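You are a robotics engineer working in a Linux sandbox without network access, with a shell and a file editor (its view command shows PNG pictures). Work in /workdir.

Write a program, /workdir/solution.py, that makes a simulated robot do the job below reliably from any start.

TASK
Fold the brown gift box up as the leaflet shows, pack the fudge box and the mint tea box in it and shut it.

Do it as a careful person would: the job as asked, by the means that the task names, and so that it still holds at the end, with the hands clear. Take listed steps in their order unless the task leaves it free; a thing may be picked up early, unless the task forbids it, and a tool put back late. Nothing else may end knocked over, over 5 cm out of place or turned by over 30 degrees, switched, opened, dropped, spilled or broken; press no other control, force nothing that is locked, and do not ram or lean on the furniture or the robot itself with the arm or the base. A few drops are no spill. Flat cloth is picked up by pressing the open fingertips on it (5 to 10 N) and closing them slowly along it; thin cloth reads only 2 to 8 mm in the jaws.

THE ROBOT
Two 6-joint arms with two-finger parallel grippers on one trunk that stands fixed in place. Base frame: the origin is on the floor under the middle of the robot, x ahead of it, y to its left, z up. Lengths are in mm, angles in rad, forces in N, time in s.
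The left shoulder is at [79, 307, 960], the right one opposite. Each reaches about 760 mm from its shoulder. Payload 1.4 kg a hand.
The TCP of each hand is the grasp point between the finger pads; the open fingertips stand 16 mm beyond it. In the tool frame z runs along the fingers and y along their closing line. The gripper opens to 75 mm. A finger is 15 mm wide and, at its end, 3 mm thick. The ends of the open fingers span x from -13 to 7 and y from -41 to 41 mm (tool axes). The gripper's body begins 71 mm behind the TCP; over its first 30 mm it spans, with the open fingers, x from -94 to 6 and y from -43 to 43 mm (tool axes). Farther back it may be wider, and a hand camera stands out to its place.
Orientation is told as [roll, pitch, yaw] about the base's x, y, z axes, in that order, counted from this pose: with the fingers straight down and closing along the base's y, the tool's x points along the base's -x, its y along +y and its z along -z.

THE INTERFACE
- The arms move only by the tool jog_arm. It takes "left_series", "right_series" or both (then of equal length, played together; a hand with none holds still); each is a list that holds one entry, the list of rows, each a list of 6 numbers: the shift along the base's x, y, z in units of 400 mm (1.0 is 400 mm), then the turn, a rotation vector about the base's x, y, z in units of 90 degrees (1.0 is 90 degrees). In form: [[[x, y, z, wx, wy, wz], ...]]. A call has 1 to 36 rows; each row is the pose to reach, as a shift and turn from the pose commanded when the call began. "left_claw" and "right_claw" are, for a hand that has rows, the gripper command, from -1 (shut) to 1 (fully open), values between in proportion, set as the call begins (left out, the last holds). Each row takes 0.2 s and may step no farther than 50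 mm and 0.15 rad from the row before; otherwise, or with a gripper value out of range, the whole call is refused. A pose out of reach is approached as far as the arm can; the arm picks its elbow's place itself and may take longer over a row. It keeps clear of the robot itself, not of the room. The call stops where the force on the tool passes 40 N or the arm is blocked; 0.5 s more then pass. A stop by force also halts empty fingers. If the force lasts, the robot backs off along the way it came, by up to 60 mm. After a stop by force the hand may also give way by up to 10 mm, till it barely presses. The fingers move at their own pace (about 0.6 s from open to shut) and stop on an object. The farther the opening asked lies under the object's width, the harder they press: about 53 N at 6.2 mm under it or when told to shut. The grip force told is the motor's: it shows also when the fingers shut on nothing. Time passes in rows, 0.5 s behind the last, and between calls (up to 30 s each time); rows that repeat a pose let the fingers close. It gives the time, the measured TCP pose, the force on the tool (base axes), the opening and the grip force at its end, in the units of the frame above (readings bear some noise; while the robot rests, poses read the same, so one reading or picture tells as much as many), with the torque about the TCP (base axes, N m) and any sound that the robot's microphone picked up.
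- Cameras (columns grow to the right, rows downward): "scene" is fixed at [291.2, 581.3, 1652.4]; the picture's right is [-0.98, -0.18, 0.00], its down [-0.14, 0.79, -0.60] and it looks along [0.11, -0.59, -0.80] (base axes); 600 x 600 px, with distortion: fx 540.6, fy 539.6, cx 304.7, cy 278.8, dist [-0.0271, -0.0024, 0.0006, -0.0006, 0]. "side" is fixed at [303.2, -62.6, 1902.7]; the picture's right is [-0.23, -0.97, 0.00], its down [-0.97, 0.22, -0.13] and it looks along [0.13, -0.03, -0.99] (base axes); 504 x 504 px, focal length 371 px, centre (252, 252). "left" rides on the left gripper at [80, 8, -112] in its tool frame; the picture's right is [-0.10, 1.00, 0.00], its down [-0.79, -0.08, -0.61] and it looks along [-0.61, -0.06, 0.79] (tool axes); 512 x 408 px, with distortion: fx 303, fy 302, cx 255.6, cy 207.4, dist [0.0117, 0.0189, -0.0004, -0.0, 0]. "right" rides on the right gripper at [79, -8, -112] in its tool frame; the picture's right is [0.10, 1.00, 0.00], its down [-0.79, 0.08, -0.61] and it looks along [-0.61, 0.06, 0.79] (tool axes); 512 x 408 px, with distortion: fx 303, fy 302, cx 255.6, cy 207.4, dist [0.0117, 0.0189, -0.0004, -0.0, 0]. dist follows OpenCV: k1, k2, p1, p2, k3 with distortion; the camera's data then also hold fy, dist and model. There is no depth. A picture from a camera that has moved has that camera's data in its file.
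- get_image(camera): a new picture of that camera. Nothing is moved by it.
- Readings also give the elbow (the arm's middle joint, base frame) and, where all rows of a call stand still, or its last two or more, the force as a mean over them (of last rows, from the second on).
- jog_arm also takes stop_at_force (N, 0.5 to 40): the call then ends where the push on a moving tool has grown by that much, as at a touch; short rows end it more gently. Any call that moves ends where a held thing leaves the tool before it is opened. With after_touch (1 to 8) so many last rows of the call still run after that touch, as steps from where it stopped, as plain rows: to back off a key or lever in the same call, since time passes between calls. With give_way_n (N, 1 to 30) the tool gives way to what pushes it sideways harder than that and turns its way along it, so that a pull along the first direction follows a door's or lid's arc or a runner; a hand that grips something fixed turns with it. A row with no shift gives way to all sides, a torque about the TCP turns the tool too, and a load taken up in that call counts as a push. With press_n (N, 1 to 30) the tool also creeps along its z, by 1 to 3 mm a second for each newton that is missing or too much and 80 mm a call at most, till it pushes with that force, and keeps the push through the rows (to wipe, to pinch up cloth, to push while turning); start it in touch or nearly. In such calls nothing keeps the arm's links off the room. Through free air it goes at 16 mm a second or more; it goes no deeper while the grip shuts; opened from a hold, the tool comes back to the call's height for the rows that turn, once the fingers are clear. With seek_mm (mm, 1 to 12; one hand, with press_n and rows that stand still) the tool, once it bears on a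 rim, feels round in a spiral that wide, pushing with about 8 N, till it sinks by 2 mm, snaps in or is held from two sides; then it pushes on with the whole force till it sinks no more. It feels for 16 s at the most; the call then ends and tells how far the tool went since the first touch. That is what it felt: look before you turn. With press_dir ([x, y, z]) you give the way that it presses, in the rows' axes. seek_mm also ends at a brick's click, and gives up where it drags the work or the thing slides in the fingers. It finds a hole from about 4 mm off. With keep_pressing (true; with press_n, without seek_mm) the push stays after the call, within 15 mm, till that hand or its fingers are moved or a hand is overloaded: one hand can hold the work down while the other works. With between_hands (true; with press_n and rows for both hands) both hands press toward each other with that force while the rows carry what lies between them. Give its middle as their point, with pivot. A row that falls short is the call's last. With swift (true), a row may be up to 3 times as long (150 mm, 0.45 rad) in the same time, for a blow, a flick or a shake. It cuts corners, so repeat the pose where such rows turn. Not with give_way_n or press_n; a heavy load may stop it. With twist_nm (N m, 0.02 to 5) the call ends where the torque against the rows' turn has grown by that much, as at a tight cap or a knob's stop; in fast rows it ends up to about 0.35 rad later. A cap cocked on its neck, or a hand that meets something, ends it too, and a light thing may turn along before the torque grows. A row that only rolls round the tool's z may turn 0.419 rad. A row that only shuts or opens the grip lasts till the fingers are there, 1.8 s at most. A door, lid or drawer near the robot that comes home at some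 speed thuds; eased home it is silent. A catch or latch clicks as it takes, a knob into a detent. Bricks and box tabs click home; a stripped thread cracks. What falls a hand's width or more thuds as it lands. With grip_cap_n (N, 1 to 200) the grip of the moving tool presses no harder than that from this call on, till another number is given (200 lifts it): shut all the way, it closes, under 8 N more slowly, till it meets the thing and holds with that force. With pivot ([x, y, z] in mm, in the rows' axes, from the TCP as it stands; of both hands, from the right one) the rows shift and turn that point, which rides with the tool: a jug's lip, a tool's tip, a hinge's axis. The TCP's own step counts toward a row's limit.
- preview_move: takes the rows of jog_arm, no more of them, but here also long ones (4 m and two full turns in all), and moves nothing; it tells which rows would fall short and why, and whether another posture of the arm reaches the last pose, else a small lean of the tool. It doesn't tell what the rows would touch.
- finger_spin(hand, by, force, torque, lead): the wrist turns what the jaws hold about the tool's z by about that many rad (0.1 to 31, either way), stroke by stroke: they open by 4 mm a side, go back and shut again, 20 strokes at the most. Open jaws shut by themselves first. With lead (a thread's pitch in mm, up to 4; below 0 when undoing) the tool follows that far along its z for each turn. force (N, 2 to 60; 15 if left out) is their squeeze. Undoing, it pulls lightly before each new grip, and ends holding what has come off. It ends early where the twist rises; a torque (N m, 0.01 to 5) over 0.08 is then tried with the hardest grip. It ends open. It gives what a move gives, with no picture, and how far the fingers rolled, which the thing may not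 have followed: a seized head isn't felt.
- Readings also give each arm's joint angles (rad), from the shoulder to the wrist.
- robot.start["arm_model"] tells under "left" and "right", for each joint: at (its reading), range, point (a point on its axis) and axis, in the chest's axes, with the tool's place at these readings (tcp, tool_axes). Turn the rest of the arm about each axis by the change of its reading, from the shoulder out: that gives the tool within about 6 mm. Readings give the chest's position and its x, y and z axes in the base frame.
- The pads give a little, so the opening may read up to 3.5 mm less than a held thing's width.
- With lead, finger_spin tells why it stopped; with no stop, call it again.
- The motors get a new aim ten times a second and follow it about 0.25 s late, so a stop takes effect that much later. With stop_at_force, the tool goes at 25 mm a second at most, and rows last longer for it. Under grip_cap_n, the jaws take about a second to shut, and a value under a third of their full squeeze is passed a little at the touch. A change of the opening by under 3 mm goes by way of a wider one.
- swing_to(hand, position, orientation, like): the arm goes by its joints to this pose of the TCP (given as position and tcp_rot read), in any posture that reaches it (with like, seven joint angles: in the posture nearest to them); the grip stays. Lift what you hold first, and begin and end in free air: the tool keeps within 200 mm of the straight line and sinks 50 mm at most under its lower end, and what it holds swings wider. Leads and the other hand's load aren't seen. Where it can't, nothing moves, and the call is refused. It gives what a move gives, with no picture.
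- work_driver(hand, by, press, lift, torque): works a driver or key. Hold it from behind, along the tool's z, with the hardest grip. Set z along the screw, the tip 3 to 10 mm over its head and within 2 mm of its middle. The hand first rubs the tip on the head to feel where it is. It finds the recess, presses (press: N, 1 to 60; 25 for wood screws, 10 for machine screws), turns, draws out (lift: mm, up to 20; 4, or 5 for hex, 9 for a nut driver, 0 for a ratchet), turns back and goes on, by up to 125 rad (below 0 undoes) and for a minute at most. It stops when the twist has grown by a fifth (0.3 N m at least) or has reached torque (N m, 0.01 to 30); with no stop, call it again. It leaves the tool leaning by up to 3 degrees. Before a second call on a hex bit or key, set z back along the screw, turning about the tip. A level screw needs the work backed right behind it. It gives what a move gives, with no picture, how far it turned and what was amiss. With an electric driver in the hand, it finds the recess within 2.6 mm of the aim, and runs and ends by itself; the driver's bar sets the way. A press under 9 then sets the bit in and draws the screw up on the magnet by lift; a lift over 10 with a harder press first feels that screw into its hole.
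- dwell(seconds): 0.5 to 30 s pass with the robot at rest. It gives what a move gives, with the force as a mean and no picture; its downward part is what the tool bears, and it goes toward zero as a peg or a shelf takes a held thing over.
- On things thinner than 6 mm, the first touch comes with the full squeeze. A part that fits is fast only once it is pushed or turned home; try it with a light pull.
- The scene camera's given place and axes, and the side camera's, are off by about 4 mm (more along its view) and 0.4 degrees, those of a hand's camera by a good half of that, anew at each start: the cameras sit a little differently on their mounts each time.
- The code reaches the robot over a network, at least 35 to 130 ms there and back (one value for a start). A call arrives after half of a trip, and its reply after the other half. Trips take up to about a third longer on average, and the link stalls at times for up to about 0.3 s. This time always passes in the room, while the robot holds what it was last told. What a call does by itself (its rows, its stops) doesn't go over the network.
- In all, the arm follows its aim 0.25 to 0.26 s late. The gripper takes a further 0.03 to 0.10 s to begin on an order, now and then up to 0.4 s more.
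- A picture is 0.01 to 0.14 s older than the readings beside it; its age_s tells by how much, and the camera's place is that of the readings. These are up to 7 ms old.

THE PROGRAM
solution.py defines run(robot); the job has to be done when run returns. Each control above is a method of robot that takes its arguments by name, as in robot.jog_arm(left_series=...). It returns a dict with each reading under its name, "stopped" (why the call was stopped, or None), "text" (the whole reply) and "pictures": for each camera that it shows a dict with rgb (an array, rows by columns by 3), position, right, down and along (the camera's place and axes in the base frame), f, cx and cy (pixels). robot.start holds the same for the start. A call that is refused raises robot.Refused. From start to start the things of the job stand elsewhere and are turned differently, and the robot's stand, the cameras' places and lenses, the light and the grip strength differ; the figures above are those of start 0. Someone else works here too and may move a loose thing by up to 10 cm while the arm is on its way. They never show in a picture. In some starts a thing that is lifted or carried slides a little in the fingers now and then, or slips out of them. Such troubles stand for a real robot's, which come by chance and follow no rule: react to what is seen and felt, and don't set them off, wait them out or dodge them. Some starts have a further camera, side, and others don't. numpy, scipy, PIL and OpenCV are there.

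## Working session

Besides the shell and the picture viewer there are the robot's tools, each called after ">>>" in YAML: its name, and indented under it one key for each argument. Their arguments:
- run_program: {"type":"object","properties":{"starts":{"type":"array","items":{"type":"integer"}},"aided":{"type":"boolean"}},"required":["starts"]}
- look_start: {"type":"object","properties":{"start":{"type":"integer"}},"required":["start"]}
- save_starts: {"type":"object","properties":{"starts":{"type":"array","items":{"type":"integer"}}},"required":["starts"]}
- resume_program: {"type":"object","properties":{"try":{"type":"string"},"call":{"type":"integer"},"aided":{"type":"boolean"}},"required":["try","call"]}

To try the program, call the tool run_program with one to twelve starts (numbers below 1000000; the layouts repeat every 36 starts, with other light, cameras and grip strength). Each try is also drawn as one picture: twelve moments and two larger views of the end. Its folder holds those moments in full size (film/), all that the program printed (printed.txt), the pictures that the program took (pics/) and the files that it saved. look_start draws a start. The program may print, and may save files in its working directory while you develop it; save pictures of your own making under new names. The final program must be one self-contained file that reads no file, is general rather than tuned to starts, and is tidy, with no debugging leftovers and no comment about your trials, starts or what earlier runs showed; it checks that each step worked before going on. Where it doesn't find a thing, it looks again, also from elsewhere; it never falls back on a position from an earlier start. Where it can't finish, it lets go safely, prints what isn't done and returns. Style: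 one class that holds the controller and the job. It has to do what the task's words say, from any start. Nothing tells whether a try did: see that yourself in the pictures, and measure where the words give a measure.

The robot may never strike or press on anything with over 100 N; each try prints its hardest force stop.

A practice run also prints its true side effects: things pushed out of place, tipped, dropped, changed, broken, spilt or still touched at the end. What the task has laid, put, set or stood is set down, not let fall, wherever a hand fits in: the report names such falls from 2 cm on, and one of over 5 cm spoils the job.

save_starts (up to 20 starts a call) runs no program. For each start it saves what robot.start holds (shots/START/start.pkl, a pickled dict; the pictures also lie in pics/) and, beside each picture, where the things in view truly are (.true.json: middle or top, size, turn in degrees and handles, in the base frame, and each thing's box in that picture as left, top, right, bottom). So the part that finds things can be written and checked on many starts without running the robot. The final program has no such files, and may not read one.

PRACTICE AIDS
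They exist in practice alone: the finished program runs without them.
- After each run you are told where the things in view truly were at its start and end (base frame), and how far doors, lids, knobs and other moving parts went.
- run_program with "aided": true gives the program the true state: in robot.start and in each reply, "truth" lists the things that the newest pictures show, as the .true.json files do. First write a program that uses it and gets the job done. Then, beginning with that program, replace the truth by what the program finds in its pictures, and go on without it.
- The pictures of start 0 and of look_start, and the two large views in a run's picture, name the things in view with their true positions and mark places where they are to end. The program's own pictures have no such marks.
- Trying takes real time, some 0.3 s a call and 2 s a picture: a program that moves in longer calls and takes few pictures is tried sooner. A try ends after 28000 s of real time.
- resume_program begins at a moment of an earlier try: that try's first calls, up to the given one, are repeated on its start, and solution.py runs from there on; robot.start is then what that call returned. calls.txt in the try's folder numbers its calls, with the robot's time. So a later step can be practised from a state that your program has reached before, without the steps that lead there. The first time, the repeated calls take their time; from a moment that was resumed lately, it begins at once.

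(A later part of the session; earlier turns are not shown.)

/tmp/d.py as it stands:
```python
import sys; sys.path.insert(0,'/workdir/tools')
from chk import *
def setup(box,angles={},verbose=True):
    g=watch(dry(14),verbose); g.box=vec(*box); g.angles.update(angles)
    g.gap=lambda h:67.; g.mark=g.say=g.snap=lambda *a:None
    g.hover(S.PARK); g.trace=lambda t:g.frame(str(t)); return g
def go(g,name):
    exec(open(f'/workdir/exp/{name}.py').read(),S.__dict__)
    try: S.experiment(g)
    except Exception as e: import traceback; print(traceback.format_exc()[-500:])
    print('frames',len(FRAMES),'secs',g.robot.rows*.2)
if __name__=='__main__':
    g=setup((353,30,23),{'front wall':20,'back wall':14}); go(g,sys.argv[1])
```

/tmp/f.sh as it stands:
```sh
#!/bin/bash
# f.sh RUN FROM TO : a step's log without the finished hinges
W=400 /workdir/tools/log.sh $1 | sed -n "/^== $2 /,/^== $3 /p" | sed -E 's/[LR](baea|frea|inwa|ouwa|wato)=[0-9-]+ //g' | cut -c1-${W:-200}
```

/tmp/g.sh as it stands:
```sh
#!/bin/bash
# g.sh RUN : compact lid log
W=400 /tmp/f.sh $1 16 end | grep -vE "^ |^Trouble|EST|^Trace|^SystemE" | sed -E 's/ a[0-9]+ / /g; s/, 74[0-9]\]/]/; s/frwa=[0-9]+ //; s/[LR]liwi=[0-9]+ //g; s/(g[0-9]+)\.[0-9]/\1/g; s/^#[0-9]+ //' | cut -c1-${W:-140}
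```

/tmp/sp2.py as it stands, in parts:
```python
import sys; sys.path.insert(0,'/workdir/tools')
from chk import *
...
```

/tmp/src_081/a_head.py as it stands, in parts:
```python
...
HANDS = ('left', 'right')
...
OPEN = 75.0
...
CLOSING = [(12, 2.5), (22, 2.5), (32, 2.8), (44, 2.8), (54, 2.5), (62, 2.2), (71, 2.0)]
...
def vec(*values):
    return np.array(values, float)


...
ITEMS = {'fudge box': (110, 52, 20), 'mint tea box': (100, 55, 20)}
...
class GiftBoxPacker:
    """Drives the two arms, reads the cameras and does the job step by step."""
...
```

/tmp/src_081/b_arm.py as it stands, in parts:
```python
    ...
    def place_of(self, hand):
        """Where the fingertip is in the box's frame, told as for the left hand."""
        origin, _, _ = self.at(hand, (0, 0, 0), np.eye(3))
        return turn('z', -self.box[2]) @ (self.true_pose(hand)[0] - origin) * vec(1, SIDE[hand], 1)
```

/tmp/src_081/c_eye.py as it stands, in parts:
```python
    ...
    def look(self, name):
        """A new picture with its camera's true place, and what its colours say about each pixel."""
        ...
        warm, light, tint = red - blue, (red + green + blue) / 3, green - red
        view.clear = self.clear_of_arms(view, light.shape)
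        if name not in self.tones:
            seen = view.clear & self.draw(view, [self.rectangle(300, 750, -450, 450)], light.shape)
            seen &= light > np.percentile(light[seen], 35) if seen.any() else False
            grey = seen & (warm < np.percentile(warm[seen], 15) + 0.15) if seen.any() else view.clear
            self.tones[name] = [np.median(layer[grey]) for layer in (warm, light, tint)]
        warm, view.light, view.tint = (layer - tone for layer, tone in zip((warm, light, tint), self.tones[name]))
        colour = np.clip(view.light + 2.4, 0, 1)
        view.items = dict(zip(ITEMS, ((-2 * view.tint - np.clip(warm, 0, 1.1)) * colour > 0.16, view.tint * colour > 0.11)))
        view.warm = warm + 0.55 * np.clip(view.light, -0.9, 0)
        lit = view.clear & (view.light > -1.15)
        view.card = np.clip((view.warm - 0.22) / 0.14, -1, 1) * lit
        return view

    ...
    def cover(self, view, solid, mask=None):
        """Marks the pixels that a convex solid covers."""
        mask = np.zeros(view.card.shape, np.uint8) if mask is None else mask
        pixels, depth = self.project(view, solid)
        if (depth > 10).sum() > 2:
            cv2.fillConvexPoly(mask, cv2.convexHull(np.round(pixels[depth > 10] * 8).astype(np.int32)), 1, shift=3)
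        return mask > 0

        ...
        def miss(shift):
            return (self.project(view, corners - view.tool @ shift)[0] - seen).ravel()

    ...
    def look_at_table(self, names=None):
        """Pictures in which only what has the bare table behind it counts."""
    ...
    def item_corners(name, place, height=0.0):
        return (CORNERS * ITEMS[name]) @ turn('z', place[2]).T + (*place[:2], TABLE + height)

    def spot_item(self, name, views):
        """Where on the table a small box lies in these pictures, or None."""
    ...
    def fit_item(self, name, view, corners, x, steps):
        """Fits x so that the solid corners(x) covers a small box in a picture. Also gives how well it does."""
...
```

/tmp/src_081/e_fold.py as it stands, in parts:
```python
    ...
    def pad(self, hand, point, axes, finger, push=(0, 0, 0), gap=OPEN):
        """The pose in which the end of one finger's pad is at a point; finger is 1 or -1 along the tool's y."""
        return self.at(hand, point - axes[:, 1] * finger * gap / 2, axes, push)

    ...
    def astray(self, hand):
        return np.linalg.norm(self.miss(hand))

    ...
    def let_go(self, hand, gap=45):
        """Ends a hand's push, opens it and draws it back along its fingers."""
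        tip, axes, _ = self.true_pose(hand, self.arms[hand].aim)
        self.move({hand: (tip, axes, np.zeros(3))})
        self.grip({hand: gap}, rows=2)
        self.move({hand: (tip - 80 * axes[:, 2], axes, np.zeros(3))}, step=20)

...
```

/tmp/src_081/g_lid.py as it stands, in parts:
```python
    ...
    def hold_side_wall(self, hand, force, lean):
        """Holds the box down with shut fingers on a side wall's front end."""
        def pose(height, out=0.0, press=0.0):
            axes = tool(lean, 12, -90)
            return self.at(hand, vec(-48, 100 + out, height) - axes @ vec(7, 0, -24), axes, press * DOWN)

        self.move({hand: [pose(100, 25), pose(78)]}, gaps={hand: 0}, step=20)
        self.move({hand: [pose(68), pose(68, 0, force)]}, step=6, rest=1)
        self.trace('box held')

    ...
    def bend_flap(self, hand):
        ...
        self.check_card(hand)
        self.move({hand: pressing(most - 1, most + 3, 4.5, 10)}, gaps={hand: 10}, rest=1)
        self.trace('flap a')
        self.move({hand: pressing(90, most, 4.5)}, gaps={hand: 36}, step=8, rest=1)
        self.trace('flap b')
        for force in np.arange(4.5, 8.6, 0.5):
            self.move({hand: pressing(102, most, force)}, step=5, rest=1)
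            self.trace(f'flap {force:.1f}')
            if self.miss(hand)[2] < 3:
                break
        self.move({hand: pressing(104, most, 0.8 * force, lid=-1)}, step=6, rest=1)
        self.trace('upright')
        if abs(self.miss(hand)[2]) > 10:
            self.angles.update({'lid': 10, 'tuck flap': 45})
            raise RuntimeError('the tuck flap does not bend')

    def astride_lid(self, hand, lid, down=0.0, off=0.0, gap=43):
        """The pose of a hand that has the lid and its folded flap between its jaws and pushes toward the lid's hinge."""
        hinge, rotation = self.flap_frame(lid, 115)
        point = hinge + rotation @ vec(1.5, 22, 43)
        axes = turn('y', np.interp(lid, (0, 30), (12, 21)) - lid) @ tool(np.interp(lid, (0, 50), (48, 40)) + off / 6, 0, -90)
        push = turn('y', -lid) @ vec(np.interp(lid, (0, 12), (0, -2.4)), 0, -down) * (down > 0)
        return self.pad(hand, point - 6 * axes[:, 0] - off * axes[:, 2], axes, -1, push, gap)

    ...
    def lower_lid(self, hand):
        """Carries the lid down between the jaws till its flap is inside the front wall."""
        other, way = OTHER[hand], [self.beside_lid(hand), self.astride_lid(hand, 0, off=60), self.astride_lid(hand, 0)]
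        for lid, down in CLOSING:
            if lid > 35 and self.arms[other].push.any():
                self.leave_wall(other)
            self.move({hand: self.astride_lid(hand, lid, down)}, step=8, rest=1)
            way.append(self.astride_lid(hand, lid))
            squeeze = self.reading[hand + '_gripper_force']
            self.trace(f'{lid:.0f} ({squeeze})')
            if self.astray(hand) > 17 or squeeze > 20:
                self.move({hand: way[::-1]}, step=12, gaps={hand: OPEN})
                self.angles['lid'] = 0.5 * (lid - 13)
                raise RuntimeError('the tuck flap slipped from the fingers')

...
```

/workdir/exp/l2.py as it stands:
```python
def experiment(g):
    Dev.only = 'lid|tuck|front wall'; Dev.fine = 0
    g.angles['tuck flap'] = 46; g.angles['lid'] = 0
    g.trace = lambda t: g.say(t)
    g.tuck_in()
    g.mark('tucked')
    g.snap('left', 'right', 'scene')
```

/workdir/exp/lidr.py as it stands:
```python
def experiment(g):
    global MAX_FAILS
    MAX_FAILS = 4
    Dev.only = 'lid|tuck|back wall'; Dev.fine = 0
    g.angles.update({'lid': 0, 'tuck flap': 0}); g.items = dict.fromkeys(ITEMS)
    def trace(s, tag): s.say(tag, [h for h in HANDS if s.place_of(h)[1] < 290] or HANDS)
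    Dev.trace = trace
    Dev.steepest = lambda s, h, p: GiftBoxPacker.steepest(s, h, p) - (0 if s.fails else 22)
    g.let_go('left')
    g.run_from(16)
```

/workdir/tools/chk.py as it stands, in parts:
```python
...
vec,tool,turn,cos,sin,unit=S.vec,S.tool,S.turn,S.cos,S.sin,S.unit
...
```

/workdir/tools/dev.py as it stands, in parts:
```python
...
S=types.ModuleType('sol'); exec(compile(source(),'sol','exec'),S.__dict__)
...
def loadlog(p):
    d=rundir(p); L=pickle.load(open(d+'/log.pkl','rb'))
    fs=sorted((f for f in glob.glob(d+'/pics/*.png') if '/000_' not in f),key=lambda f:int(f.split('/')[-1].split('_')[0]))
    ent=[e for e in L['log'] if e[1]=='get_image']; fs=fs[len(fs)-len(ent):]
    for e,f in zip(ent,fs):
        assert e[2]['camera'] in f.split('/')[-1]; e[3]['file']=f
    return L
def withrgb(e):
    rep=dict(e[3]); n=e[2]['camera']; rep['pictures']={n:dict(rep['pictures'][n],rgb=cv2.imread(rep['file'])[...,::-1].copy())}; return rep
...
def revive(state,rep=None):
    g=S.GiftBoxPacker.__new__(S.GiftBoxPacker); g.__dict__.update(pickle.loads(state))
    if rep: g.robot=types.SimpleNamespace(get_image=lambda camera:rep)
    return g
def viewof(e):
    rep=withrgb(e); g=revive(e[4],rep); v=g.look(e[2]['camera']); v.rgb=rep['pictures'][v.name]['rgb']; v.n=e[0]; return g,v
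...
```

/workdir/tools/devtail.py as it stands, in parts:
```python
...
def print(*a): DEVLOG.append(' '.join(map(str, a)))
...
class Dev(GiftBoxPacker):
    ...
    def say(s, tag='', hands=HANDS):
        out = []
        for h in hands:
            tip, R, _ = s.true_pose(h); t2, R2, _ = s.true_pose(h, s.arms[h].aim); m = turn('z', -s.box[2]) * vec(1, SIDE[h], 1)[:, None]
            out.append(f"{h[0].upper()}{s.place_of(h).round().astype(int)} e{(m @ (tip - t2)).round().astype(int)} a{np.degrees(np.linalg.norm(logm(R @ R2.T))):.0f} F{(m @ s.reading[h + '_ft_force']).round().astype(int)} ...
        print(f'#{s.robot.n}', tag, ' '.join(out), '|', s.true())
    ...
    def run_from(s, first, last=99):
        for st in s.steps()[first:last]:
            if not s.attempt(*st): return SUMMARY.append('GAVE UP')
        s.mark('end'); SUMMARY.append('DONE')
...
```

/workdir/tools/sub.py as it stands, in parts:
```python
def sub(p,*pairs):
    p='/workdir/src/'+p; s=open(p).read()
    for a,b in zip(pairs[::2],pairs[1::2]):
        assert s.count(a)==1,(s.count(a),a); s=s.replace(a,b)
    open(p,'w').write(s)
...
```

View /workdir/v/a.png

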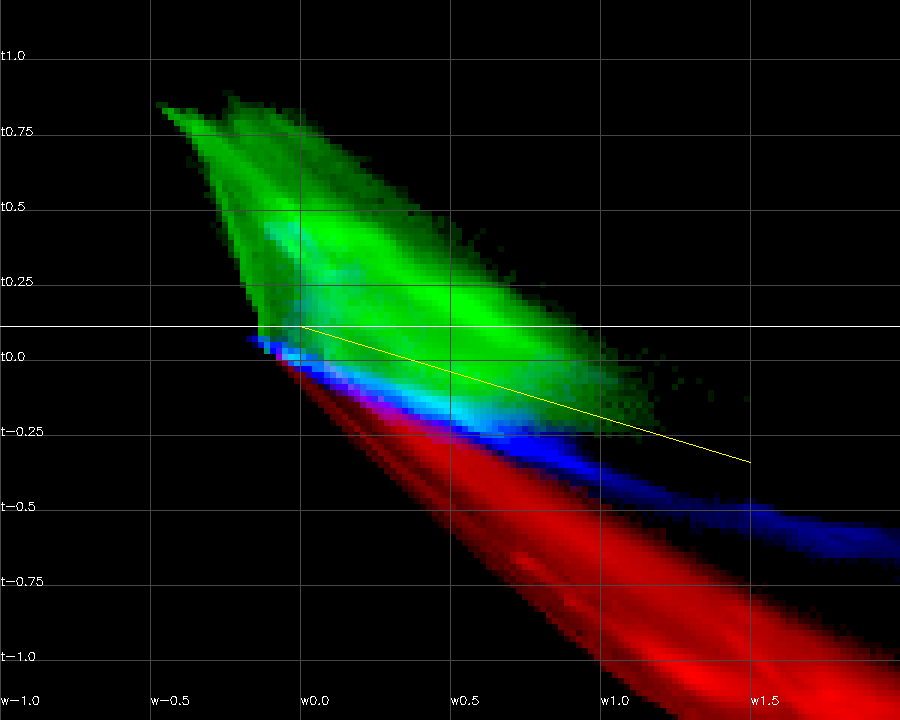

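```bash
cd /workdir; cat > /tmp/c3.py <<'E'
import sys,re; sys.path.insert(0,'/workdir/tools')
from chk import *
D=pickle.load(open('/tmp/looks.pkl','rb')); R=[]
for run,n,kind,st,rep,cam in D:
    if kind=='in hand' or cam=='left': continue
    g=revive(st,rep); v=g.look(cam); name='mint tea box'
    if kind=='inside':
        rim = np.array([(u, w, 67) for u in (-61, 61) for w in (-93, 93)]); v.clear &= g.cover(v, rim @ turn('z', g.box[2]).T + (*g.box[:2], 740))
    p=g.spot_item(name,[v]); x,f=g.fit_item(name,v,lambda x:g.item_corners(name,x,3*(kind=='inside')),g.items[name] if kind=='item' or p is None else p,(16,16,8))
    R.append((run,n,kind,x,f,p))
old=pickle.load(open('/tmp/c3.pkl','rb')) if len(sys.argv)>1 else None
if old:
    for a,b in zip(old,R):
        if np.abs(a[3]-b[3]).max()>2.5 or abs(a[4]-b[4])>.04 or b[5] is None: print(a[:3],a[3],round(a[4],2),a[5],b[3],round(b[4],2),b[5])
    print(np.mean([a[4] for a in old]),np.mean([b[4] for b in R]))
else: pickle.dump(R,open('/tmp/c3.pkl','wb'))
E
python3 /tmp/c3.py; cat /tmp/sp2.py | head -30
python3 - <<'E'
import sys; sys.path.insert(0,'/workdir/tools')
from sub import *
sub('c_eye.py',"""        colour = np.clip(view.light + 2.4, 0, 1)
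        view.items = dict(zip(ITEMS, ((-2 * view.tint - np.clip(warm, 0, 1.1)) * colour > 0.16, view.tint * colour > 0.11)))
""","""        colour, brown = np.clip(view.light + 2.4, 0, 1), np.clip(warm, 0, 1.1)
        view.items = dict(zip(ITEMS, ((-2 * view.tint - brown) * colour > 0.16, (view.tint + 0.3 * brown) * colour > 0.12)))
""")
E
python3 /tmp/c3.py new
```

```text
import sys; sys.path.insert(0,'/workdir/tools')
from chk import *
ims=[]
for run,n0,name in (('076_start12',427,'mint tea box'),('076_start9',78,'mint tea box'),('076_start9',59,'fudge box')):
    L=loadlog(run); T={}
    for e in L['log']:
        if e[0]<=n0+3:
            for t in e[3].get('truth') or []: T[t['name']]=t
    c=vec(*T[name]['centre'])
    for e in [e for e in L['log'] if n0<=e[0]<n0+4]:
        g,v=viewof(e); im=v.rgb[...,::-1].copy(); im[~v.clear]=im[~v.clear]*.6+(100,0,0); im[v.items[name]&v.clear]=(255,0,255)
        p=g.project(v,c)[0].astype(int); im=cv2.copyMakeBorder(im,300,300,300,300,0); p=np.clip(p,-150,600)+300; r=130 if v.name in S.HANDS else 60
        im=cv2.resize(im[p[1]-r:p[1]+r,p[0]-r:p[0]+r],(300,300)); cv2.putText(im,f'{run[4:]} {v.name}',(3,16),0,.5,(0,255,255)); ims.append(im)
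sheet(ims,4)
('071_start1', 389, 'item') [ 236.9 -515.1  -78.1] 0.91 [ 235. -510.  -78.] [ 236.2 -515.7  -78.8] 0.97 [ 235. -515.  -78.]
('071_start4', 427, 'inside') [435.1 -30.9  -4.9] 0.89 [435. -35.  -6.] [433. -31.  -4.] 0.93 [435. -35.   0.]
('071_start8', 492, 'inside') [453.9 -37.1  -5.1] 0.9 [455. -40.  -6.] [452.7 -38.3  -3.2] 0.94 [455. -40.   0.]
('076_start1', 388, 'item') [ 206.5 -563.5  -86.5] 0.95 [ 205. -550.  -84.] [ 204.1 -563.9  -89.9] 0.93 [ 205. -550.  -84.]
('076_start1', 390, 'item') [ 200.5 -573.5  -84.5] 0.91 [ 200. -565.  -78.] [ 199.2 -574.8  -85.8] 0.96 [ 195. -580.  -90.]
('076_start12', 434, 'item') [ 378.3 -425.8    2.2] 0.89 [ 380. -420.   24.] [ 379.6 -426.4    2.6] 0.97 [ 380. -435.    0.]
('076_start12', 447, 'item') [ 373. -405.   71.] 0.53 [ 380. -425.    0.] [ 367. -405.   79.] 0.55 [ 375. -430.    6.]
('076_start3', 519, 'inside') [460. -41.  -7.] 0.87 [460. -45.  -6.] [458.6 -42.4  -4.4] 0.94 [460. -45.  -6.]
('076_start32', 65, 'item') [ 382.1 -425.9    1.1] 0.92 [ 380. -425.    0.] [ 381.5 -426.5    0.5] 0.97 [ 380. -430.    0.]
('076_start32', 67, 'item') [ 379.8 -424.2    1.8] 0.93 [ 375. -425.    0.] [ 380. -426.   -1.] 0.97 [ 380. -430.    0.]
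('076_start32', 84, 'item') [ 377.4 -427.6   -5.6] 0.88 [ 370. -430.   -6.] [ 376.6 -424.4   -1.4] 0.97 [ 375. -425.    0.]
('076_start32', 132, 'item') [ 379. -426.   -1.] 0.89 [ 375. -425.    0.] [ 378.9 -426.1   -0.1] 0.94 [ 380. -425.    0.]
('076_start32', 194, 'item') [ 368.4 -424.6   -2.6] 0.88 [ 365. -420.    0.] [ 368.8 -424.2   -1.2] 0.95 [ 365. -425.    0.]
('076_start32', 213, 'item') [ 382.1 -425.9    2.1] 0.9 [ 375. -425.    0.] [ 382. -426.   -1.] 0.94 [ 380. -430.    0.]
('076_start9', 67, 'item') [ 423. -341.  -17.] 0.94 [ 420. -340.  -18.] [ 422.6 -343.4  -20.4] 0.97 [ 425. -345.  -18.]
('079_start23', 414, 'inside') [430.1 -30.9  -3.9] 0.89 [430. -35.   0.] [430.2 -30.9  -3.9] 0.93 [430. -35.   0.]
('079_start28', 534, 'inside') [433.9 -35.1  -3.1] 0.83 [430. -35.  -6.] [430.1 -34.9  -3.9] 0.92 [430. -35.  -6.]
('079_start32', 391, 'inside') [435.5 -39.5  -2.5] 0.86 [435. -40.  -6.] [432. -40.  -5.] 0.9 [430. -40.  -6.]
('079_start5', 73, 'item') [ 460.5 -396.5   44.5] 0.97 [ 460. -395.   48.] [ 459.2 -395.8   47.2] 0.98 [ 460. -395.   48.]
('081_start10', 490, 'inside') [442.4 -29.6  -5.6] 0.89 [440. -30.  -6.] [440. -30.  -3.] 0.95 [440. -30.   0.]
('081_start13', 65, 'item') [ 424.5 -392.5  -55.5] 0.75 [ 415. -380.  -54.] [ 421.4 -395.6  -59.6] 0.95 [ 420. -395.  -60.]
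('081_start16', 392, 'item') [ 265.4 -228.6   83.4] 0.86 [ 265. -235.   84.] [ 265.1 -230.9   83.1] 0.91 [ 265. -240.   78.]
('081_start16', 405, 'inside') [437.3 -39.8  -3.8] 0.91 [435. -40.   0.] [435.6 -39.4  -2.4] 0.95 [435. -40.   0.]
('081_start20', 409, 'item') [ 281.1 -462.9  -57.9] 0.54 None [ 275.8 -466.1  -63.1] 0.92 [ 275. -465.  -66.]
('081_start20', 424, 'item') [ 279. -465.  -61.] 0.48 None [ 275.7 -466.4  -65.4] 0.95 [ 275. -465.  -66.]
('081_start20', 439, 'item') [ 277.4 -464.6  -62.6] 0.51 None [ 275.2 -466.8  -65.8] 0.94 [ 275. -465.  -66.]
('081_start20', 452, 'item') [ 277.1 -474.9  -65.9] 0.79 [ 275. -470.  -66.] [ 277.1 -474.9  -65.9] 0.85 [ 275. -465.  -66.]
('081_start20', 454, 'item') [ 281.2 -462.8  -57.7] 0.53 None [ 274.7 -465.4  -65.4] 0.95 [ 275. -465.  -66.]
('081_start24', 440, 'inside') [443. -35.  -1.] 0.88 [445. -35.   0.] [442.4 -35.6  -2.6] 0.93 [445. -35.   0.]
0.9154272151532321 0.9482984420556098
```

```bash
cd /workdir; cat > /tmp/c4.py <<'E'
import sys,re; sys.path.insert(0,'/workdir/tools')
from chk import *
import dev
for d in sorted(glob.glob('/workdir/runs/079*')+glob.glob('/workdir/runs/081*')):
    dev.rundir=lambda p,d=d:d
    L=dev.loadlog(''); T={}; out=[]; group=[]
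    lo=[m[0] for k,m in L['marks'].items() if k in('1','12','13')]
    for e in L['log']:
        for t in e[3].get('truth') or []: T[t['name']]=t
        if e[1]=='get_image' and any(a<e[0]<=a+6 for a in lo): group.append(e)
        elif group:
            gv=[viewof(x) for x in group]; g=gv[-1][0]; g.robot=None; vs=[]
            for x in group:
                rep=withrgb(x); gg=revive(x[4],rep); vs+=gg.look_at_table([x[2]['camera']])
            for name in S.ITEMS:
                c=np.array(T[name]['centre'][:2]); p=g.spot_item(name,vs)
                if name[0]=='m': out.append('-' if p is None else f'{np.linalg.norm(p[:2]-c):.0f}')
            group=[]
    print(d.split('/')[-1],out)
E
python3 /tmp/c4.py
```

```text
079_start0 ['2', '7', '7']
079_start12 ['11', '16', '16']
079_start18 ['7', '8', '8']
079_start19 ['10', '9', '9']
079_start23 ['5', '3', '5']
079_start28 ['5', '0', '5']
079_start32 ['7', '13', '13']
079_start5 ['13', '17', '17']
081_start10 ['1', '4', '4']
081_start13 ['16', '19', '19']
081_start16 ['14', '17', '14']
081_start2 ['2', '7', '7']
081_start20 ['25', '44', '54']
081_start24 ['10', '-', '-']
081_start27 ['5', '20', '5']
081_start7 ['4', '10', '10']
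```

```bash
cd /workdir; python3 - <<'E'
import sys; sys.path.insert(0,'/workdir/tools')
from sub import *
sub('g_lid.py',"axes @ vec(7, 0, -24), axes","axes @ vec(7, 0, -29), axes",
"[pose(100, 25), pose(78)]}, gaps={hand: 0}, step=20)","[pose(104, 25), pose(101), pose(86)]}, gaps={hand: 0}, step=20)",
"if self.miss(hand)[2] < 3:","if self.miss(hand)[2] < self.thr(force):",
"def astride_lid(self, hand, lid, down=0.0, off=0.0, gap=43):","def astride_lid(self, hand, lid, down=0.0, off=0.0, gap=43, bend=0.0):",
"vec(np.interp(lid, (0, 12), (0, -2.4)), 0, -down) * (down > 0)","vec(-bend, 0, -down)",
"""        for lid, down in CLOSING:
""","""        bend = 2.4
        for lid, down in CLOSING:
""",
"self.astride_lid(hand, lid, down)}, step=8","self.astride_lid(hand, lid, down, bend=bend)}, step=8",
"""            if self.astray(hand) > 17 or squeeze > 20:
""","""            behind, _, outward = self.miss(hand) @ turn('z', self.box[2]) @ turn('y', -lid)
            bend = np.clip(bend + (behind - np.clip(behind, -11, -3)) / 8, 1, 2.4)
            if outward < -15 or self.astray(hand) > 30 or squeeze > 20:
""")
open('exp/lidr.py','w').write('''def experiment(g):
    global MAX_FAILS
    MAX_FAILS = 3
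    Dev.only = 'lid|tuck|back wall'; Dev.fine = 0
    g.angles.update({'lid': 0, 'tuck flap': 0}); g.items = dict.fromkeys(ITEMS)
    def trace(s, tag): s.say(tag, [h for h in HANDS if s.place_of(h)[1] < 290] or HANDS)
    Dev.trace = trace
    Dev.thr = lambda s, f: 8
    bend = Dev.bend_flap
    def weak(s, hand):
        move = s.move
        s.pad = lambda hand, point, axes, finger, push=(0, 0, 0), gap=OPEN: GiftBoxPacker.pad(s, hand, point + (0, 0, 9 * (gap > 20)), axes, finger, push, gap)
        try: bend(s, hand)
        finally: del s.pad
    Dev.bend_flap = weak
    g.let_go('left')
    g.run_from(16)
''')
E
cat /tmp/l2.py | head -30; sed -i 's/def weak(s, hand):/def weak(s, hand):/' exp/lidr.py; python3 tools/build.py lidr 047_start14 wings
```

```text
import sys; sys.path.insert(0,'/tmp')
from d import *
import chk
A={'front wall':88,'back wall':88}
for h in S.HANDS: A.update({h+' outer wall':90,h+' wall top':80,h+' inner wall':100,h+' front ear':90,h+' back ear':90,h+' lid wing':87})
for box,lid,flap in (((400,0,0),0,0),((386,20,6),0,0),((414,-20,-6),0,0),((370,0,0),20,70),((400,0,0),40,80),((400,0,0),3,60)):
    print(box,lid,flap); g=setup(box,{**A,'lid':lid,'tuck flap':flap}); g.astray=lambda h:0; g.wait=lambda s:0; g.check_card=lambda h:0; g.miss=lambda h:np.zeros(3)
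    g.trace=lambda t:print('   ',t) if 'bent' in t else 0
    class R(dict):
        def __getitem__(s,k): return 2. if 'gripper_force' in k else dict.__getitem__(s,k)
    p=g.play
    def play(*a,**k): p(*a,**k); g.reading=R(g.reading)
    g.play=play
    chk.panelpts=lambda g,a:{}
    try: g.bend_flap('right'); g.take_lid('left'); g.lower_lid('left'); g.press_shut('right'); g.park()
    except Exception as e: import traceback; print(traceback.format_exc()[-300:])
resume 047_start14 call 421 t 707.9
```

```bash
cd /workdir; sed -i 's/^import chk$/import chk; S.GiftBoxPacker.thr=lambda s,f:5/' /tmp/l2.py; python3 /tmp/l2.py 2>&1 | cut -c1-170 | head -50; python3 /tmp/l7.py 2>&1 | cut -c1-170 | head -30
```

```text
(400, 0, 0) 0 0
call 1 hover<setup : joint 7 r4
    flap bent
(386, 20, 6) 0 0
call 1 hover<setup : joint 7 r4
call 2 play<hold_lid : joint 7 r4
    flap bent
call 10 play<bend_flap : joint 7 r4
call 32 play<draw_back : joint 6 l3
call 35 play<park : joint 6 l3
(414, -20, -6) 0 0
call 1 hover<setup : joint 7 r4
    flap bent
(370, 0, 0) 20 70
call 1 hover<setup : joint 7 r4
le "/tmp/l2.py", line 15, in <module>
    try: g.bend_flap('right'); g.take_lid('left'); g.lower_lid('left'); g.press_shut('right'); g.park()
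         ~~~~~~~~~~~^^^^^^^^^
  File "sol", line 1399, in bend_flap
  File "sol", line 252, in move
RuntimeError: the right arm cannot reach [351. -35. 924.]

(400, 0, 0) 40 80
call 1 hover<setup : joint 7 r4
call 2 play<hold_lid : joint 8 r3
le "/tmp/l2.py", line 15, in <module>
    try: g.bend_flap('right'); g.take_lid('left'); g.lower_lid('left'); g.press_shut('right'); g.park()
         ~~~~~~~~~~~^^^^^^^^^
  File "sol", line 1399, in bend_flap
  File "sol", line 252, in move
RuntimeError: the right arm cannot reach [349. -35. 881.]

(400, 0, 0) 3 60
call 1 hover<setup : joint 7 r4
    flap bent
call 10 play<bend_flap : joint 8 r4
(400, 0, 0) 10 60
call 1 hover<setup : joint 7 r4
call 4 hold_side_wall<raise_lid : l.f+/Lfrea, l.f+/Louwa, l.f+/Lwato, l.f+/Linwa, l.f-/Lfrea, l.f-/Louwa, l.f-/Lwato, l.f-/Linwa
call 7 grip<hold_lid : r.f+/tufl, r.f-/tufl
call 8 hold_lid<raise_lid : r.f+/tufl, r.f-/tufl
call 9 raise_lid : r.f+/tufl, r.f-/tufl
call 10 raise_lid : r.f+/tufl
call 11 let_go<raise_lid : r.f+/tufl, r.f-/tufl
call 14 lift<leave_wall : l.f+/Lfrea, l.f+/Louwa, l.f+/Lwato, l.f+/Linwa, l.f-/Lfrea, l.f-/Louwa, l.f-/Lwato, l.f-/Linwa
(418, 17, -11) 25 58
call 1 hover<setup : joint 7 r4
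call 4 hold_side_wall<raise_lid : l.f+/Lfrea, l.f+/Louwa, l.f+/Lwato, l.f+/Linwa, l.f-/Lfrea, l.f-/Louwa, l.f-/Lwato, l.f-/Linwa
call 5 hold_lid<raise_lid : joint 5 r3
call 6 hold_lid<raise_lid : joint 8 r3
call 7 grip<hold_lid : r.f+/tufl, r.f-/tufl
call 8 hold_lid<raise_lid : r.f+/tufl, r.f-/tufl
call 9 raise_lid : r.f+/tufl, r.f-/tufl
call 11 let_go<raise_lid : r.f+/tufl, r.f-/tufl
call 14 lift<leave_wall : l.f+/Lfrea, l.f+/Louwa, l.f+/Lwato, l.f+/Linwa, l.f-/Lfrea, l.f-/Louwa, l.f-/Lwato, l.f-/Linwa
(435, -20, 6) 35 58
call 1 hover<setup : joint 7 r4
call 3 hold_side_wall<raise_lid : l.f+/tufl, l.f-/tufl
call 4 hold_side_wall<raise_lid : l.f+/tufl, l.f+/Lfrea, l.f+/Louwa, l.f+/Lwato, l.f+/Linwa, l.f+/Lliwi, l.f-/Lfrea, l.f-/Louwa, l.f-/Lwato, l.f-/Linwa
call 5 hold_lid<raise_lid : joint 5 r3
call 6 hold_lid<raise_lid : joint 7 r3
call 7 grip<hold_lid : r.f+/tufl, r.f-/tufl
call 8 hold_lid<raise_lid : r.f+/tufl, r.f-/tufl
call 9 raise_lid : r.f+/tufl, r.f-/tufl
call 11 let_go<raise_lid : r.f+/tufl, r.f-/tufl
call 14 lift<leave_wall : l.f+/Lfrea, l.f+/Louwa, l.f+/Lwato, l.f+/Linwa, l.f-/Lfrea, l.f-/Louwa, l.f-/Lwato, l.f-/Linwa
```

>>> resume_program:
  try: "047_start14"
  call: 421
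  aided: true

```text
start 14: the program ran to its end; ended at 791 s after 49 calls; force stops 0; side effects: none; picture: runs/082_start14/film.png
truly, at the start (base frame, mm): brown gift box middle [305.0, -44.0, 741.0], turned -75.0 degrees; fudge box middle [209.0, 333.0, 750.0], turned -4.0 degrees; brown gift box inside top [309.0, -43.0, 743.0], turned -75.0 degrees; mint tea box middle [247.0, -374.0, 750.0], turned 145.0 degrees; brown gift box left outer wall middle [268.0, 87.0, 741.0], turned to 0.0 degrees (shut 90.0, open 0.0); brown gift box left back ear middle [362.0, 105.0, 741.0], turned to 0.0 degrees (shut 90.0, open 0.0); brown gift box left wall top middle [259.0, 122.0, 741.0], turned to 0.0 degrees (shut 90.0, open 0.0); brown gift box left inner wall middle [249.0, 156.0, 741.0], turned to 0.0 degrees (shut 90.0, open 0.0); brown gift box back wall middle [398.0, -18.0, 741.0], turned to -0.0 degrees (shut 90.0, open 0.0); brown gift box left front ear middle [179.0, 55.0, 741.0], turned to -0.0 degrees (shut 90.0, open 0.0); brown gift box left lid wing middle [459.0, 119.0, 741.0], turned to 0.0 degrees (shut 90.0, open 0.0); brown gift box right front ear middle [247.0, -193.0, 741.0], turned to -0.0 degrees (shut 90.0, open 0.0); brown gift box right outer wall middle [341.0, -175.0, 741.0], turned to 0.0 degrees (shut 90.0, open 0.0); brown gift box right wall top middle [351.0, -210.0, 741.0], turned to 0.0 degrees (shut 90.0, open 0.0); brown gift box front wall middle [212.0, -70.0, 741.0], turned to 0.0 degrees (shut 90.0, open 0.0); brown gift box lid middle [489.0, 7.0, 741.0], turned to -0.0 degrees (shut 90.0, open 0.0)
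truly, at the end (base frame, mm): brown gift box middle [395.0, -2.0, 741.0], turned -94.0 degrees; box leaflet middle [629.0, -363.0, 873.0], turned -96.0 degrees; brown gift box right wall top middle [388.0, -102.0, 807.0], turned to 79.2 degrees (shut 90.0, open 0.0); brown gift box left wall top middle [402.0, 98.0, 807.0], turned to 81.1 degrees (shut 90.0, open 0.0); brown gift box right outer wall middle [388.0, -105.0, 774.0], turned to 89.7 degrees (shut 90.0, open 0.0); brown gift box left outer wall middle [402.0, 102.0, 774.0], turned to 89.6 degrees (shut 90.0, open 0.0); brown gift box right inner wall middle [388.0, -98.0, 776.0], turned to 100.1 degrees (shut 90.0, open 0.0); brown gift box right lid wing middle [389.0, -94.0, 780.0], turned to 89.1 degrees (shut 90.0, open 0.0); brown gift box left inner wall middle [402.0, 94.0, 776.0], turned to 98.1 degrees (shut 90.0, open 0.0); brown gift box lid middle [395.0, -2.0, 804.0], turned to 90.9 degrees (shut 90.0, open 0.0); brown gift box front wall middle [330.0, 3.0, 774.0], turned to 88.7 degrees (shut 90.0, open 0.0); brown gift box tuck flap middle [334.0, 2.0, 773.0], turned to 88.7 degrees (shut 90.0, open 0.0); brown gift box back wall middle [458.0, -6.0, 774.0], turned to 91.2 degrees (shut 90.0, open 0.0)
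truly, parts that move: brown gift box left outer wall turns from 90 (shut) to 0 (open) degrees: 0 at the start, 0 to 89.6 on the way, 89.6 at the end; brown gift box left back ear turns from 90 (shut) to 0 (open) degrees: 0 at the start, 0 to 0 on the way, 0 at the end; brown gift box left wall top turns from 90 (shut) to 0 (open) degrees: 0 at the start, 0 to 81.6 on the way, 81.1 at the end; brown gift box left inner wall turns from 90 (shut) to 0 (open) degrees: 0 at the start, 0 to 98.1 on the way, 98.1 at the end; brown gift box back wall turns from 90 (shut) to 0 (open) degrees: -0 at the start, -0 to 91.2 on the way, 91.2 at the end; brown gift box left front ear turns from 90 (shut) to 0 (open) degrees: -0 at the start, -0 to -0 on the way, -0 at the end; brown gift box left lid wing turns from 90 (shut) to 0 (open) degrees: 0 at the start, 0 to 89.1 on the way, 89.1 at the end; brown gift box right front ear turns from 90 (shut) to 0 (open) degrees: -0 at the start, -0 to -0 on the way, -0 at the end
DONE
```

```bash
cd /workdir; W=175 /tmp/g.sh 082_start14
```

```text
== 16 call 424 t=711 bawa=88 box[396, -4]-1/0
lid held R[70 33 234] e[-2 -2 0] F[-4 -1 4] g2 | bawa=88 li=-2 tufl=2 box[396, -3]-2/0
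flap softened 76 R[30 34 200] e[-1 -1 4] F[0 1 5] g2 | bawa=88 tufl=86 box[394, -4]0/2
flap bent R[3 34 200] e[-1 -1 4] F[2 1 5] g2 | bawa=88 li=11 tufl=73 box[394, -4]0/0
flap a R[6 34 193] e[2 3 1] F[-1 2 4] g10 | bawa=88 li=8 tufl=82 box[394, -4]0/0
flap b R[1 34 172] e[1 3 -7] F[0 0 3] g37 | bawa=88 li=9 tufl=94 box[394, -4]0/0
flap 4.5 R[5 34 167] e[3 3 -4] F[-2 0 6] g36 | bawa=88 li=8 tufl=103 box[394, -4]0/0
upright R[22 34 177] e[2 3 0] F[-1 1 3] g36 | bawa=88 tufl=98 box[394, -4]0/0
astride L[51 16 185] e[-6 -6 9] F[-5 0 0] g64 R[21 34 172] e[1 3 -4] F[-1 0 2] g36 | bawa=88 tufl=104 box[394, -4]0/0
handed L[48 13 182] e[-5 -5 10] F[-2 0 3] g52 R[20 34 169] e[0 3 -8] F[0 0 3] g36 | bawa=88 tufl=109 box[394, -4]0/0
handed L[43 14 178] e[-5 -4 5] F[3 -2 3] g42 R[19 34 164] e[-1 3 -12] F[0 0 1] g36 | bawa=88 li=2 tufl=115 box[394, -4]0/0
handed L[45 14 179] e[-4 -4 5] F[3 -1 4] g42 R[19 31 171] e[-1 0 -6] F[0 0 -1] g36 | bawa=88 li=2 tufl=116 box[394, -4]0/0
box held L[45 14 177] e[-4 -4 3] F[2 -1 5] g42 R[-43 71 59] e[-1 -1 2] F[0 -1 6] g0 | bawa=88 li=2 tufl=117 box[394, -4]0/0
12 (2.1) L[16 14 164] e[-11 -4 -3] F[4 -2 4] g43 R[-43 71 59] e[-1 -1 1] F[1 -2 6] g0 | bawa=91 li=12 tufl=121 box[394, -4]0/0
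22 (2.0) L[4 13 158] e[-7 -4 1] F[3 -1 5] g42 R[-43 71 59] e[-1 -1 1] F[-1 -1 6] g0 | bawa=91 li=20 tufl=121 box[394, -4]0/0
32 (1.4) L[-9 13 147] e[-5 -5 3] F[2 -1 4] g42 R[-43 71 59] e[-1 -1 1] F[-1 -2 6] g0 | bawa=91 li=29 tufl=122 box[394, -4]0/0
44 (2.6) L[-24 13 129] e[-5 -4 1] F[0 -1 5] g43 R[-54 131 114] e[2 1 3] F[2 0 -2] g0 | bawa=91 li=42 tufl=122 box[395, -5]0/0
54 (1.8) L[-33 13 113] e[-5 -4 0] F[1 -2 2] g43 R[-54 131 114] e[3 2 3] F[2 0 -1] g0 | bawa=91 li=53 tufl=122 box[395, -4]0/0
62 (2.3) L[-42 17 91] e[-8 -1 -8] F[-1 -2 4] g43 R[-54 131 114] e[3 2 3] F[1 -1 0] g0 | bawa=91 li=68 tufl=116 box[396, -2]0/0
71 (0.1) L[-38 14 86] e[-1 -3 3] F[0 0 6] g42 R[-54 131 114] e[3 2 3] F[2 0 -1] g0 | bawa=91 li=71 tufl=115 box[406, -4]1/0
taken L[-38 14 86] e[-1 -3 3] F[0 0 5] g42 R[-20 49 102] e[9 -2 4] F[1 0 6] g0 | bawa=91 li=71 tufl=115 box[406, -4]1/0
let go L[-80 64 124] e[1 -2 4] F[1 -2 -1] g74 R[-21 50 99] e[8 -1 1] F[1 1 4] g0 | bawa=91 li=72 tufl=102 box[400, 1]-2/0
shut L[-82 66 120] e[-1 0 0] F[1 -3 -1] g74 R[-32 54 71] e[2 3 0] F[0 2 12] g0 | bawa=91 li=91 tufl=89 box[395, -2]-4/0
SHOWS lid 0.95 true 90.9
== end call 470 t=790 bawa=91 li=91 tufl=89 box[395, -2]-4/0
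```

```bash
cd /workdir; python3 - <<'E'
import sys; sys.path.insert(0,'/workdir/tools')
from sub import *
sub('g_lid.py',"< self.thr(force):","< 2 * force - 4.5:")
E
python3 tools/build.py all; cp -r src /tmp/src_083; W=200 /tmp/f.sh 081_start10 2 3 | head -40; W=200 /tmp/f.sh 081_start10 9 12 | cut -c1-200 | grep -B8 -A14 FAIL;  W=200 /tmp/f.sh 081_start27 1 2 | head -12
```

```text
== 2 call 91 t=120 box[353, 33, 742]21/0
 fold up the front wall f[377, 421, 750]0/0 m[379, -421, 750]0/0
#96 EST 0.97 [352.7 33.2 21. ] d[0.1 0. -0.1] | box[353, 33, 742]21/0
#102 EST 0.87 [352.3 32.8 21.1] d[-0.3 -0.5 0.1] | box[353, 33, 742]21/0
#104 pinched L[-98 -63 9] e[-1 2 7] a1 F[-1 2 26] g66.3 R[-100 333 190] e[-1 2 0] a0 F[0 -1 0] g0.0 | box[352, 32, 742]21/0
#105 rocked L[-88 -62 34] e[-6 3 7] a2 F[-4 2 26] g60.5 R[-100 333 190] e[-1 2 0] a0 F[0 0 -1] g0.0 | frwa=49 box[353, 33, 742]21/0
#111 EST 0.94 [351.8 32.7 21.1] d[-0.6 -0.1 -0. ] | frwa=20 box[353, 33, 742]21/0
#113 pinched L[92 122 3] e[-1 1 2] a0 F[1 0 23] g69.5 R[-100 333 190] e[-2 2 0] a0 F[0 0 0] g0.0 | frwa=20 box[354, 33, 742]21/0
#114 rocked L[79 121 24] e[0 0 -5] a1 F[3 0 21] g46.4 R[-100 334 190] e[-2 2 0] a0 F[0 -1 0] g0.0 | bawa=9 frwa=20 li=-2 box[351, 31, 742]21/0
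#120 EST 0.64 [349.9 29.1 20.6] d[-1.8 -3.6 -0.5] | bawa=9 frwa=20 li=-2 box[351, 31, 742]21/0
#122 pinched L[96 123 3] e[3 2 2] a1 F[0 0 22] g66.6 R[-94 332 190] e[-2 3 0] a0 F[0 0 0] g0.0 | bawa=10 frwa=20 li=-2 box[353, 32, 742]20/0
#123 rocked L[85 121 27] e[6 0 -1] a1 F[5 2 25] g56.7 R[-94 332 190] e[-2 3 0] a0 F[0 -1 0] g0.0 | bawa=58 frwa=19 box[346, 31, 742]18/0
#131 EST 0.70 [344.3 31.5 18.4] d[-5.6 2.4 -2.3] frwa=19 | bawa=14 frwa=19 box[345, 30, 741]18/0
 #132 NOTE ["right hand out of reach, approached as far as the arm can: row 6 (row 6: the arm would meet the robot's body; short by 4.0 mm and 0.0 rad)"]
#132 FAIL fold_front_wall<stand_front_wall L[41 30 9] e[0 0 0] a0 F[-1 2 22] g0.0 R[-148 59 14] e[0 0 0] a0 F[0 0 1] g0.0 | bawa=14 frwa=19 box[345, 30, 741]18/0
Trouble in the step "fold up the front wall": the arms stopped: out of reach.
#148 EST 0.95 [348.7 31. 18. ] d[4.4 -0.6 -0.4] | bawa=15 frwa=19 box[349, 31, 742]18/0
#151 drag L[-10 187 5] e[3 2 -1] a1 F[5 0 5] g0.0 R[6 186 5] e[-30 3 0] a6 F[-9 2 15] g0.2 | bawa=15 frwa=19 box[348, 31, 741]19/0
#152 drag L[-15 186 4] e[1 4 -1] a1 F[2 2 8] g0.0 R[31 184 6] e[-35 3 0] a8 F[-9 1 13] g0.2 | bawa=15 frwa=19 box[356, 33, 741]23/0
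#153 drag L[-15 186 4] e[0 5 -1] a1 F[0 3 10] g0.0 R[39 184 6] e[-33 3 0] a7 F[-7 2 12] g0.2 | bawa=15 frwa=19 box[359, 34, 741]24/0
#159 EST 0.96 [358.8 34.7 23.8] d[0.8 -0.3 -1.2] | bawa=15 frwa=19 box[359, 34, 742]24/0
#166 EST 0.78 [359.3 35.3 23.7] d[0.4 0.6 -0.1] frwa=18 | bawa=16 frwa=19 box[359, 34, 741]24/0
#168 20.0 R[-129 57 7] e[0 2 1] a1 F[-6 1 2] g0.2 | bawa=16 frwa=20 box[360, 35, 741]24/0
#169 55.0 R[-105 60 37] e[0 1 0] a0 F[-5 0 -2] g0.2 | bawa=16 frwa=52 box[360, 35, 741]24/0
#170 90 R[-59 58 50] e[9 2 6] a2 F[-7 1 1] g0.2 | bawa=16 frwa=101 box[360, 34, 741]24/0
#171 120 R[-39 58 43] e[6 7 2] a2 F[-5 2 2] g0.2 | bawa=16 frwa=127 box[360, 34, 741]24/0
#172 146 R[-29 57 34] e[0 7 5] a2 F[-11 2 13] g0.2 | bawa=16 frwa=144 box[360, 34, 741]24/0
#180 EST 0.85 [360.8 36.4 24.1] d[1.6 1.1 0.4] | bawa=16 frwa=86 box[363, 36, 759]24/15
#180 SHOWS front wall 0.88 true 86.1
== 3 call 180 t=242 bawa=16 frwa=86 box[363, 36, 759]24/15
#404 roll 120 L[19 76 53] e[4 -7 7] a2 F[-1 0 3] g49.9 | bawa=87 frwa=90 box[424, -4, 741]0/0
#405 roll 150 L[21 84 39] e[6 -7 7] a2 F[0 -1 2] g32.2 | bawa=87 frwa=90 box[424, -5, 741]0/0
 #406 NOTE ['stopped in row 4 (left hand): the held thing left the tool; the commanded pose is now the measured one']
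#407 roll 170 L[22 90 36] e[7 -7 11] a2 F[-2 -1 6] g17.6 | bawa=87 frwa=90 box[424, -5, 741]0/0
 #410 NOTE ['stopped in row 4 (left hand): the held thing left the tool; the commanded pose is now the measured one']
 #412 NOTE ['stopped in row 5 (left hand): the held thing left the tool; the commanded pose is now the measured one']
 #413 NOTE ['stopped in row 5 (left hand): the held thing left the tool; the commanded pose is now the measured one']
 #414 NOTE ['stopped in row 5 (left hand): the held thing left the tool; the commanded pose is now the measured one']
#414 FAIL park<lock_side L[22 90 36] e[0 0 0] a0 F[1 0 1] g17.2 R[-50 202 141] e[0 0 0] a0 F[0 -1 2] g35.0 | bawa=87 frwa=90 box[424, -5, 741]0/0
Trouble in the step "lock the left side": the arms stopped: stopped in row 5 (left hand): the held thing left the tool; the commanded pose is now the measured one.
#430 EST 0.63 [413.3 -10. 6. ] d[-6.7 -10. 6. ] | bawa=87 frwa=90 box[410, -12, 741]6/0
#434 held L[-40 345 190] e[0 0 0] a0 F[1 1 1] g74.8 R[-66 45 35] e[-1 0 0] a1 F[1 -1 9] g2.0 | bawa=87 frwa=90 box[418, -1, 741]1/0
#436 roll 60 L[15 85 67] e[0 4 -3] a1 F[0 2 -2] g65.9 | bawa=87 frwa=91 box[418, -1, 741]1/0
#437 roll 90 L[13 83 59] e[-2 0 -1] a1 F[0 1 1] g65.8 | bawa=87 frwa=91 box[418, -1, 741]1/0
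#438 roll 120 L[15 83 47] e[0 0 1] a0 F[0 0 1] g49.9 | bawa=87 frwa=91 box[418, -1, 741]1/0
#439 roll 150 L[16 88 35] e[1 -2 3] a1 F[0 -1 2] g31.9 | bawa=87 frwa=91 box[418, -1, 741]1/0
#440 roll 170 L[18 94 33] e[3 -3 8] a1 F[-3 1 3] g17.7 | bawa=87 frwa=91 box[418, -1, 741]1/0
#445 loose L[32 100 33] e[3 -4 7] a2 F[-2 1 2] g9.3 | bawa=87 frwa=91 box[430, -3, 741]0/0
 #446 NOTE ['stopped in row 1 (left hand): the held thing left the tool; the commanded pose is now the measured one']
#446 press 16 9.3 L[35 100 36] e[0 0 0] a0 F[-1 0 0] g10.5 | bawa=87 frwa=91 box[430, -3, 741]0/0
 #447 NOTE ['heard: click, click']
#447 press 26 9.3 L[29 102 19] e[1 2 0] a1 F[-1 0 26] g9.7 R[-40 343 189] e[0 0 0] a0 F[0 0 0] g34.8 | bawa=87 frwa=91 box[429, -1, 742]0/0
#450 free L[36 97 105] e[8 -3 7] a2 F[0 0 -1] g29.5 | bawa=87 frwa=91 box[429, 4, 741]-2/0
== 1 call 40 t=45 box[375, -49, 741]-23/0
 lay the blank in reach f[286, 289, 750]-111/0 m[395, -459, 750]-77/0
#45 EST 0.97 [373. -47.3 -23.1] d[0.3 -0. -0. ] | box[375, -49, 741]-23/0
#48 item [285.1 293.1 70.1] 0.97 L[-218 261 76] e[-4 -2 -1] a1 F[0 0 1] g74.9 | box[375, -49, 741]-23/0
#50 gripped L[-220 275 9] e[-6 -4 0] a1 F[-1 -2 2] g35.4 | box[375, -49, 741]-23/0
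#51 FAIL check_grip<pick<store L[-209 279 37] e[5 0 2] a1 F[1 0 -2] g5.4 R[141 318 186] e[-1 3 -4] a1 F[0 0 1] g74.9 | box[375, -49, 741]-23/0
Trouble in the step "lay the blank in reach": the fudge box is not in the hand.
#61 EST 0.96 [372.7 -47.9 -23. ] d[-0.3 -0.6 0.1] | box[375, -49, 741]-23/0
#64 item [269. 369. 69.] 0.97 L[-262 335 79] e[-1 -3 0] a1 F[0 1 1] g75.1 R[142 316 188] e[0 2 -2] a0 F[1 0 0] g74.9 | box[375, -49, 741]-23/0
#66 gripped L[-258 342 8] e[0 -1 -1] a0 F[0 0 1] g51.5 R[141 315 188] e[0 1 -2] a0 F[1 1 0] g74.9 | box[375, -49, 741]-23/0
#69 in hand [-1.3 -1.6] 0.97 L[-177 437 38] e[1 -1 -2] a2 F[-2 -3 -1] g51.5 R[141 315 188] e[0 1 -2] a0 F[2 1 0] g74.9 | box[375, -49, 741]-23/0
#71 down L[-178 438 9] e[-1 -1 -2] a0 F[0 0 2] g51.5 R[141 315 188] e[0 1 -2] a0 F[1 0 0] g74.9 | box[375, -49, 741]-23/0
```

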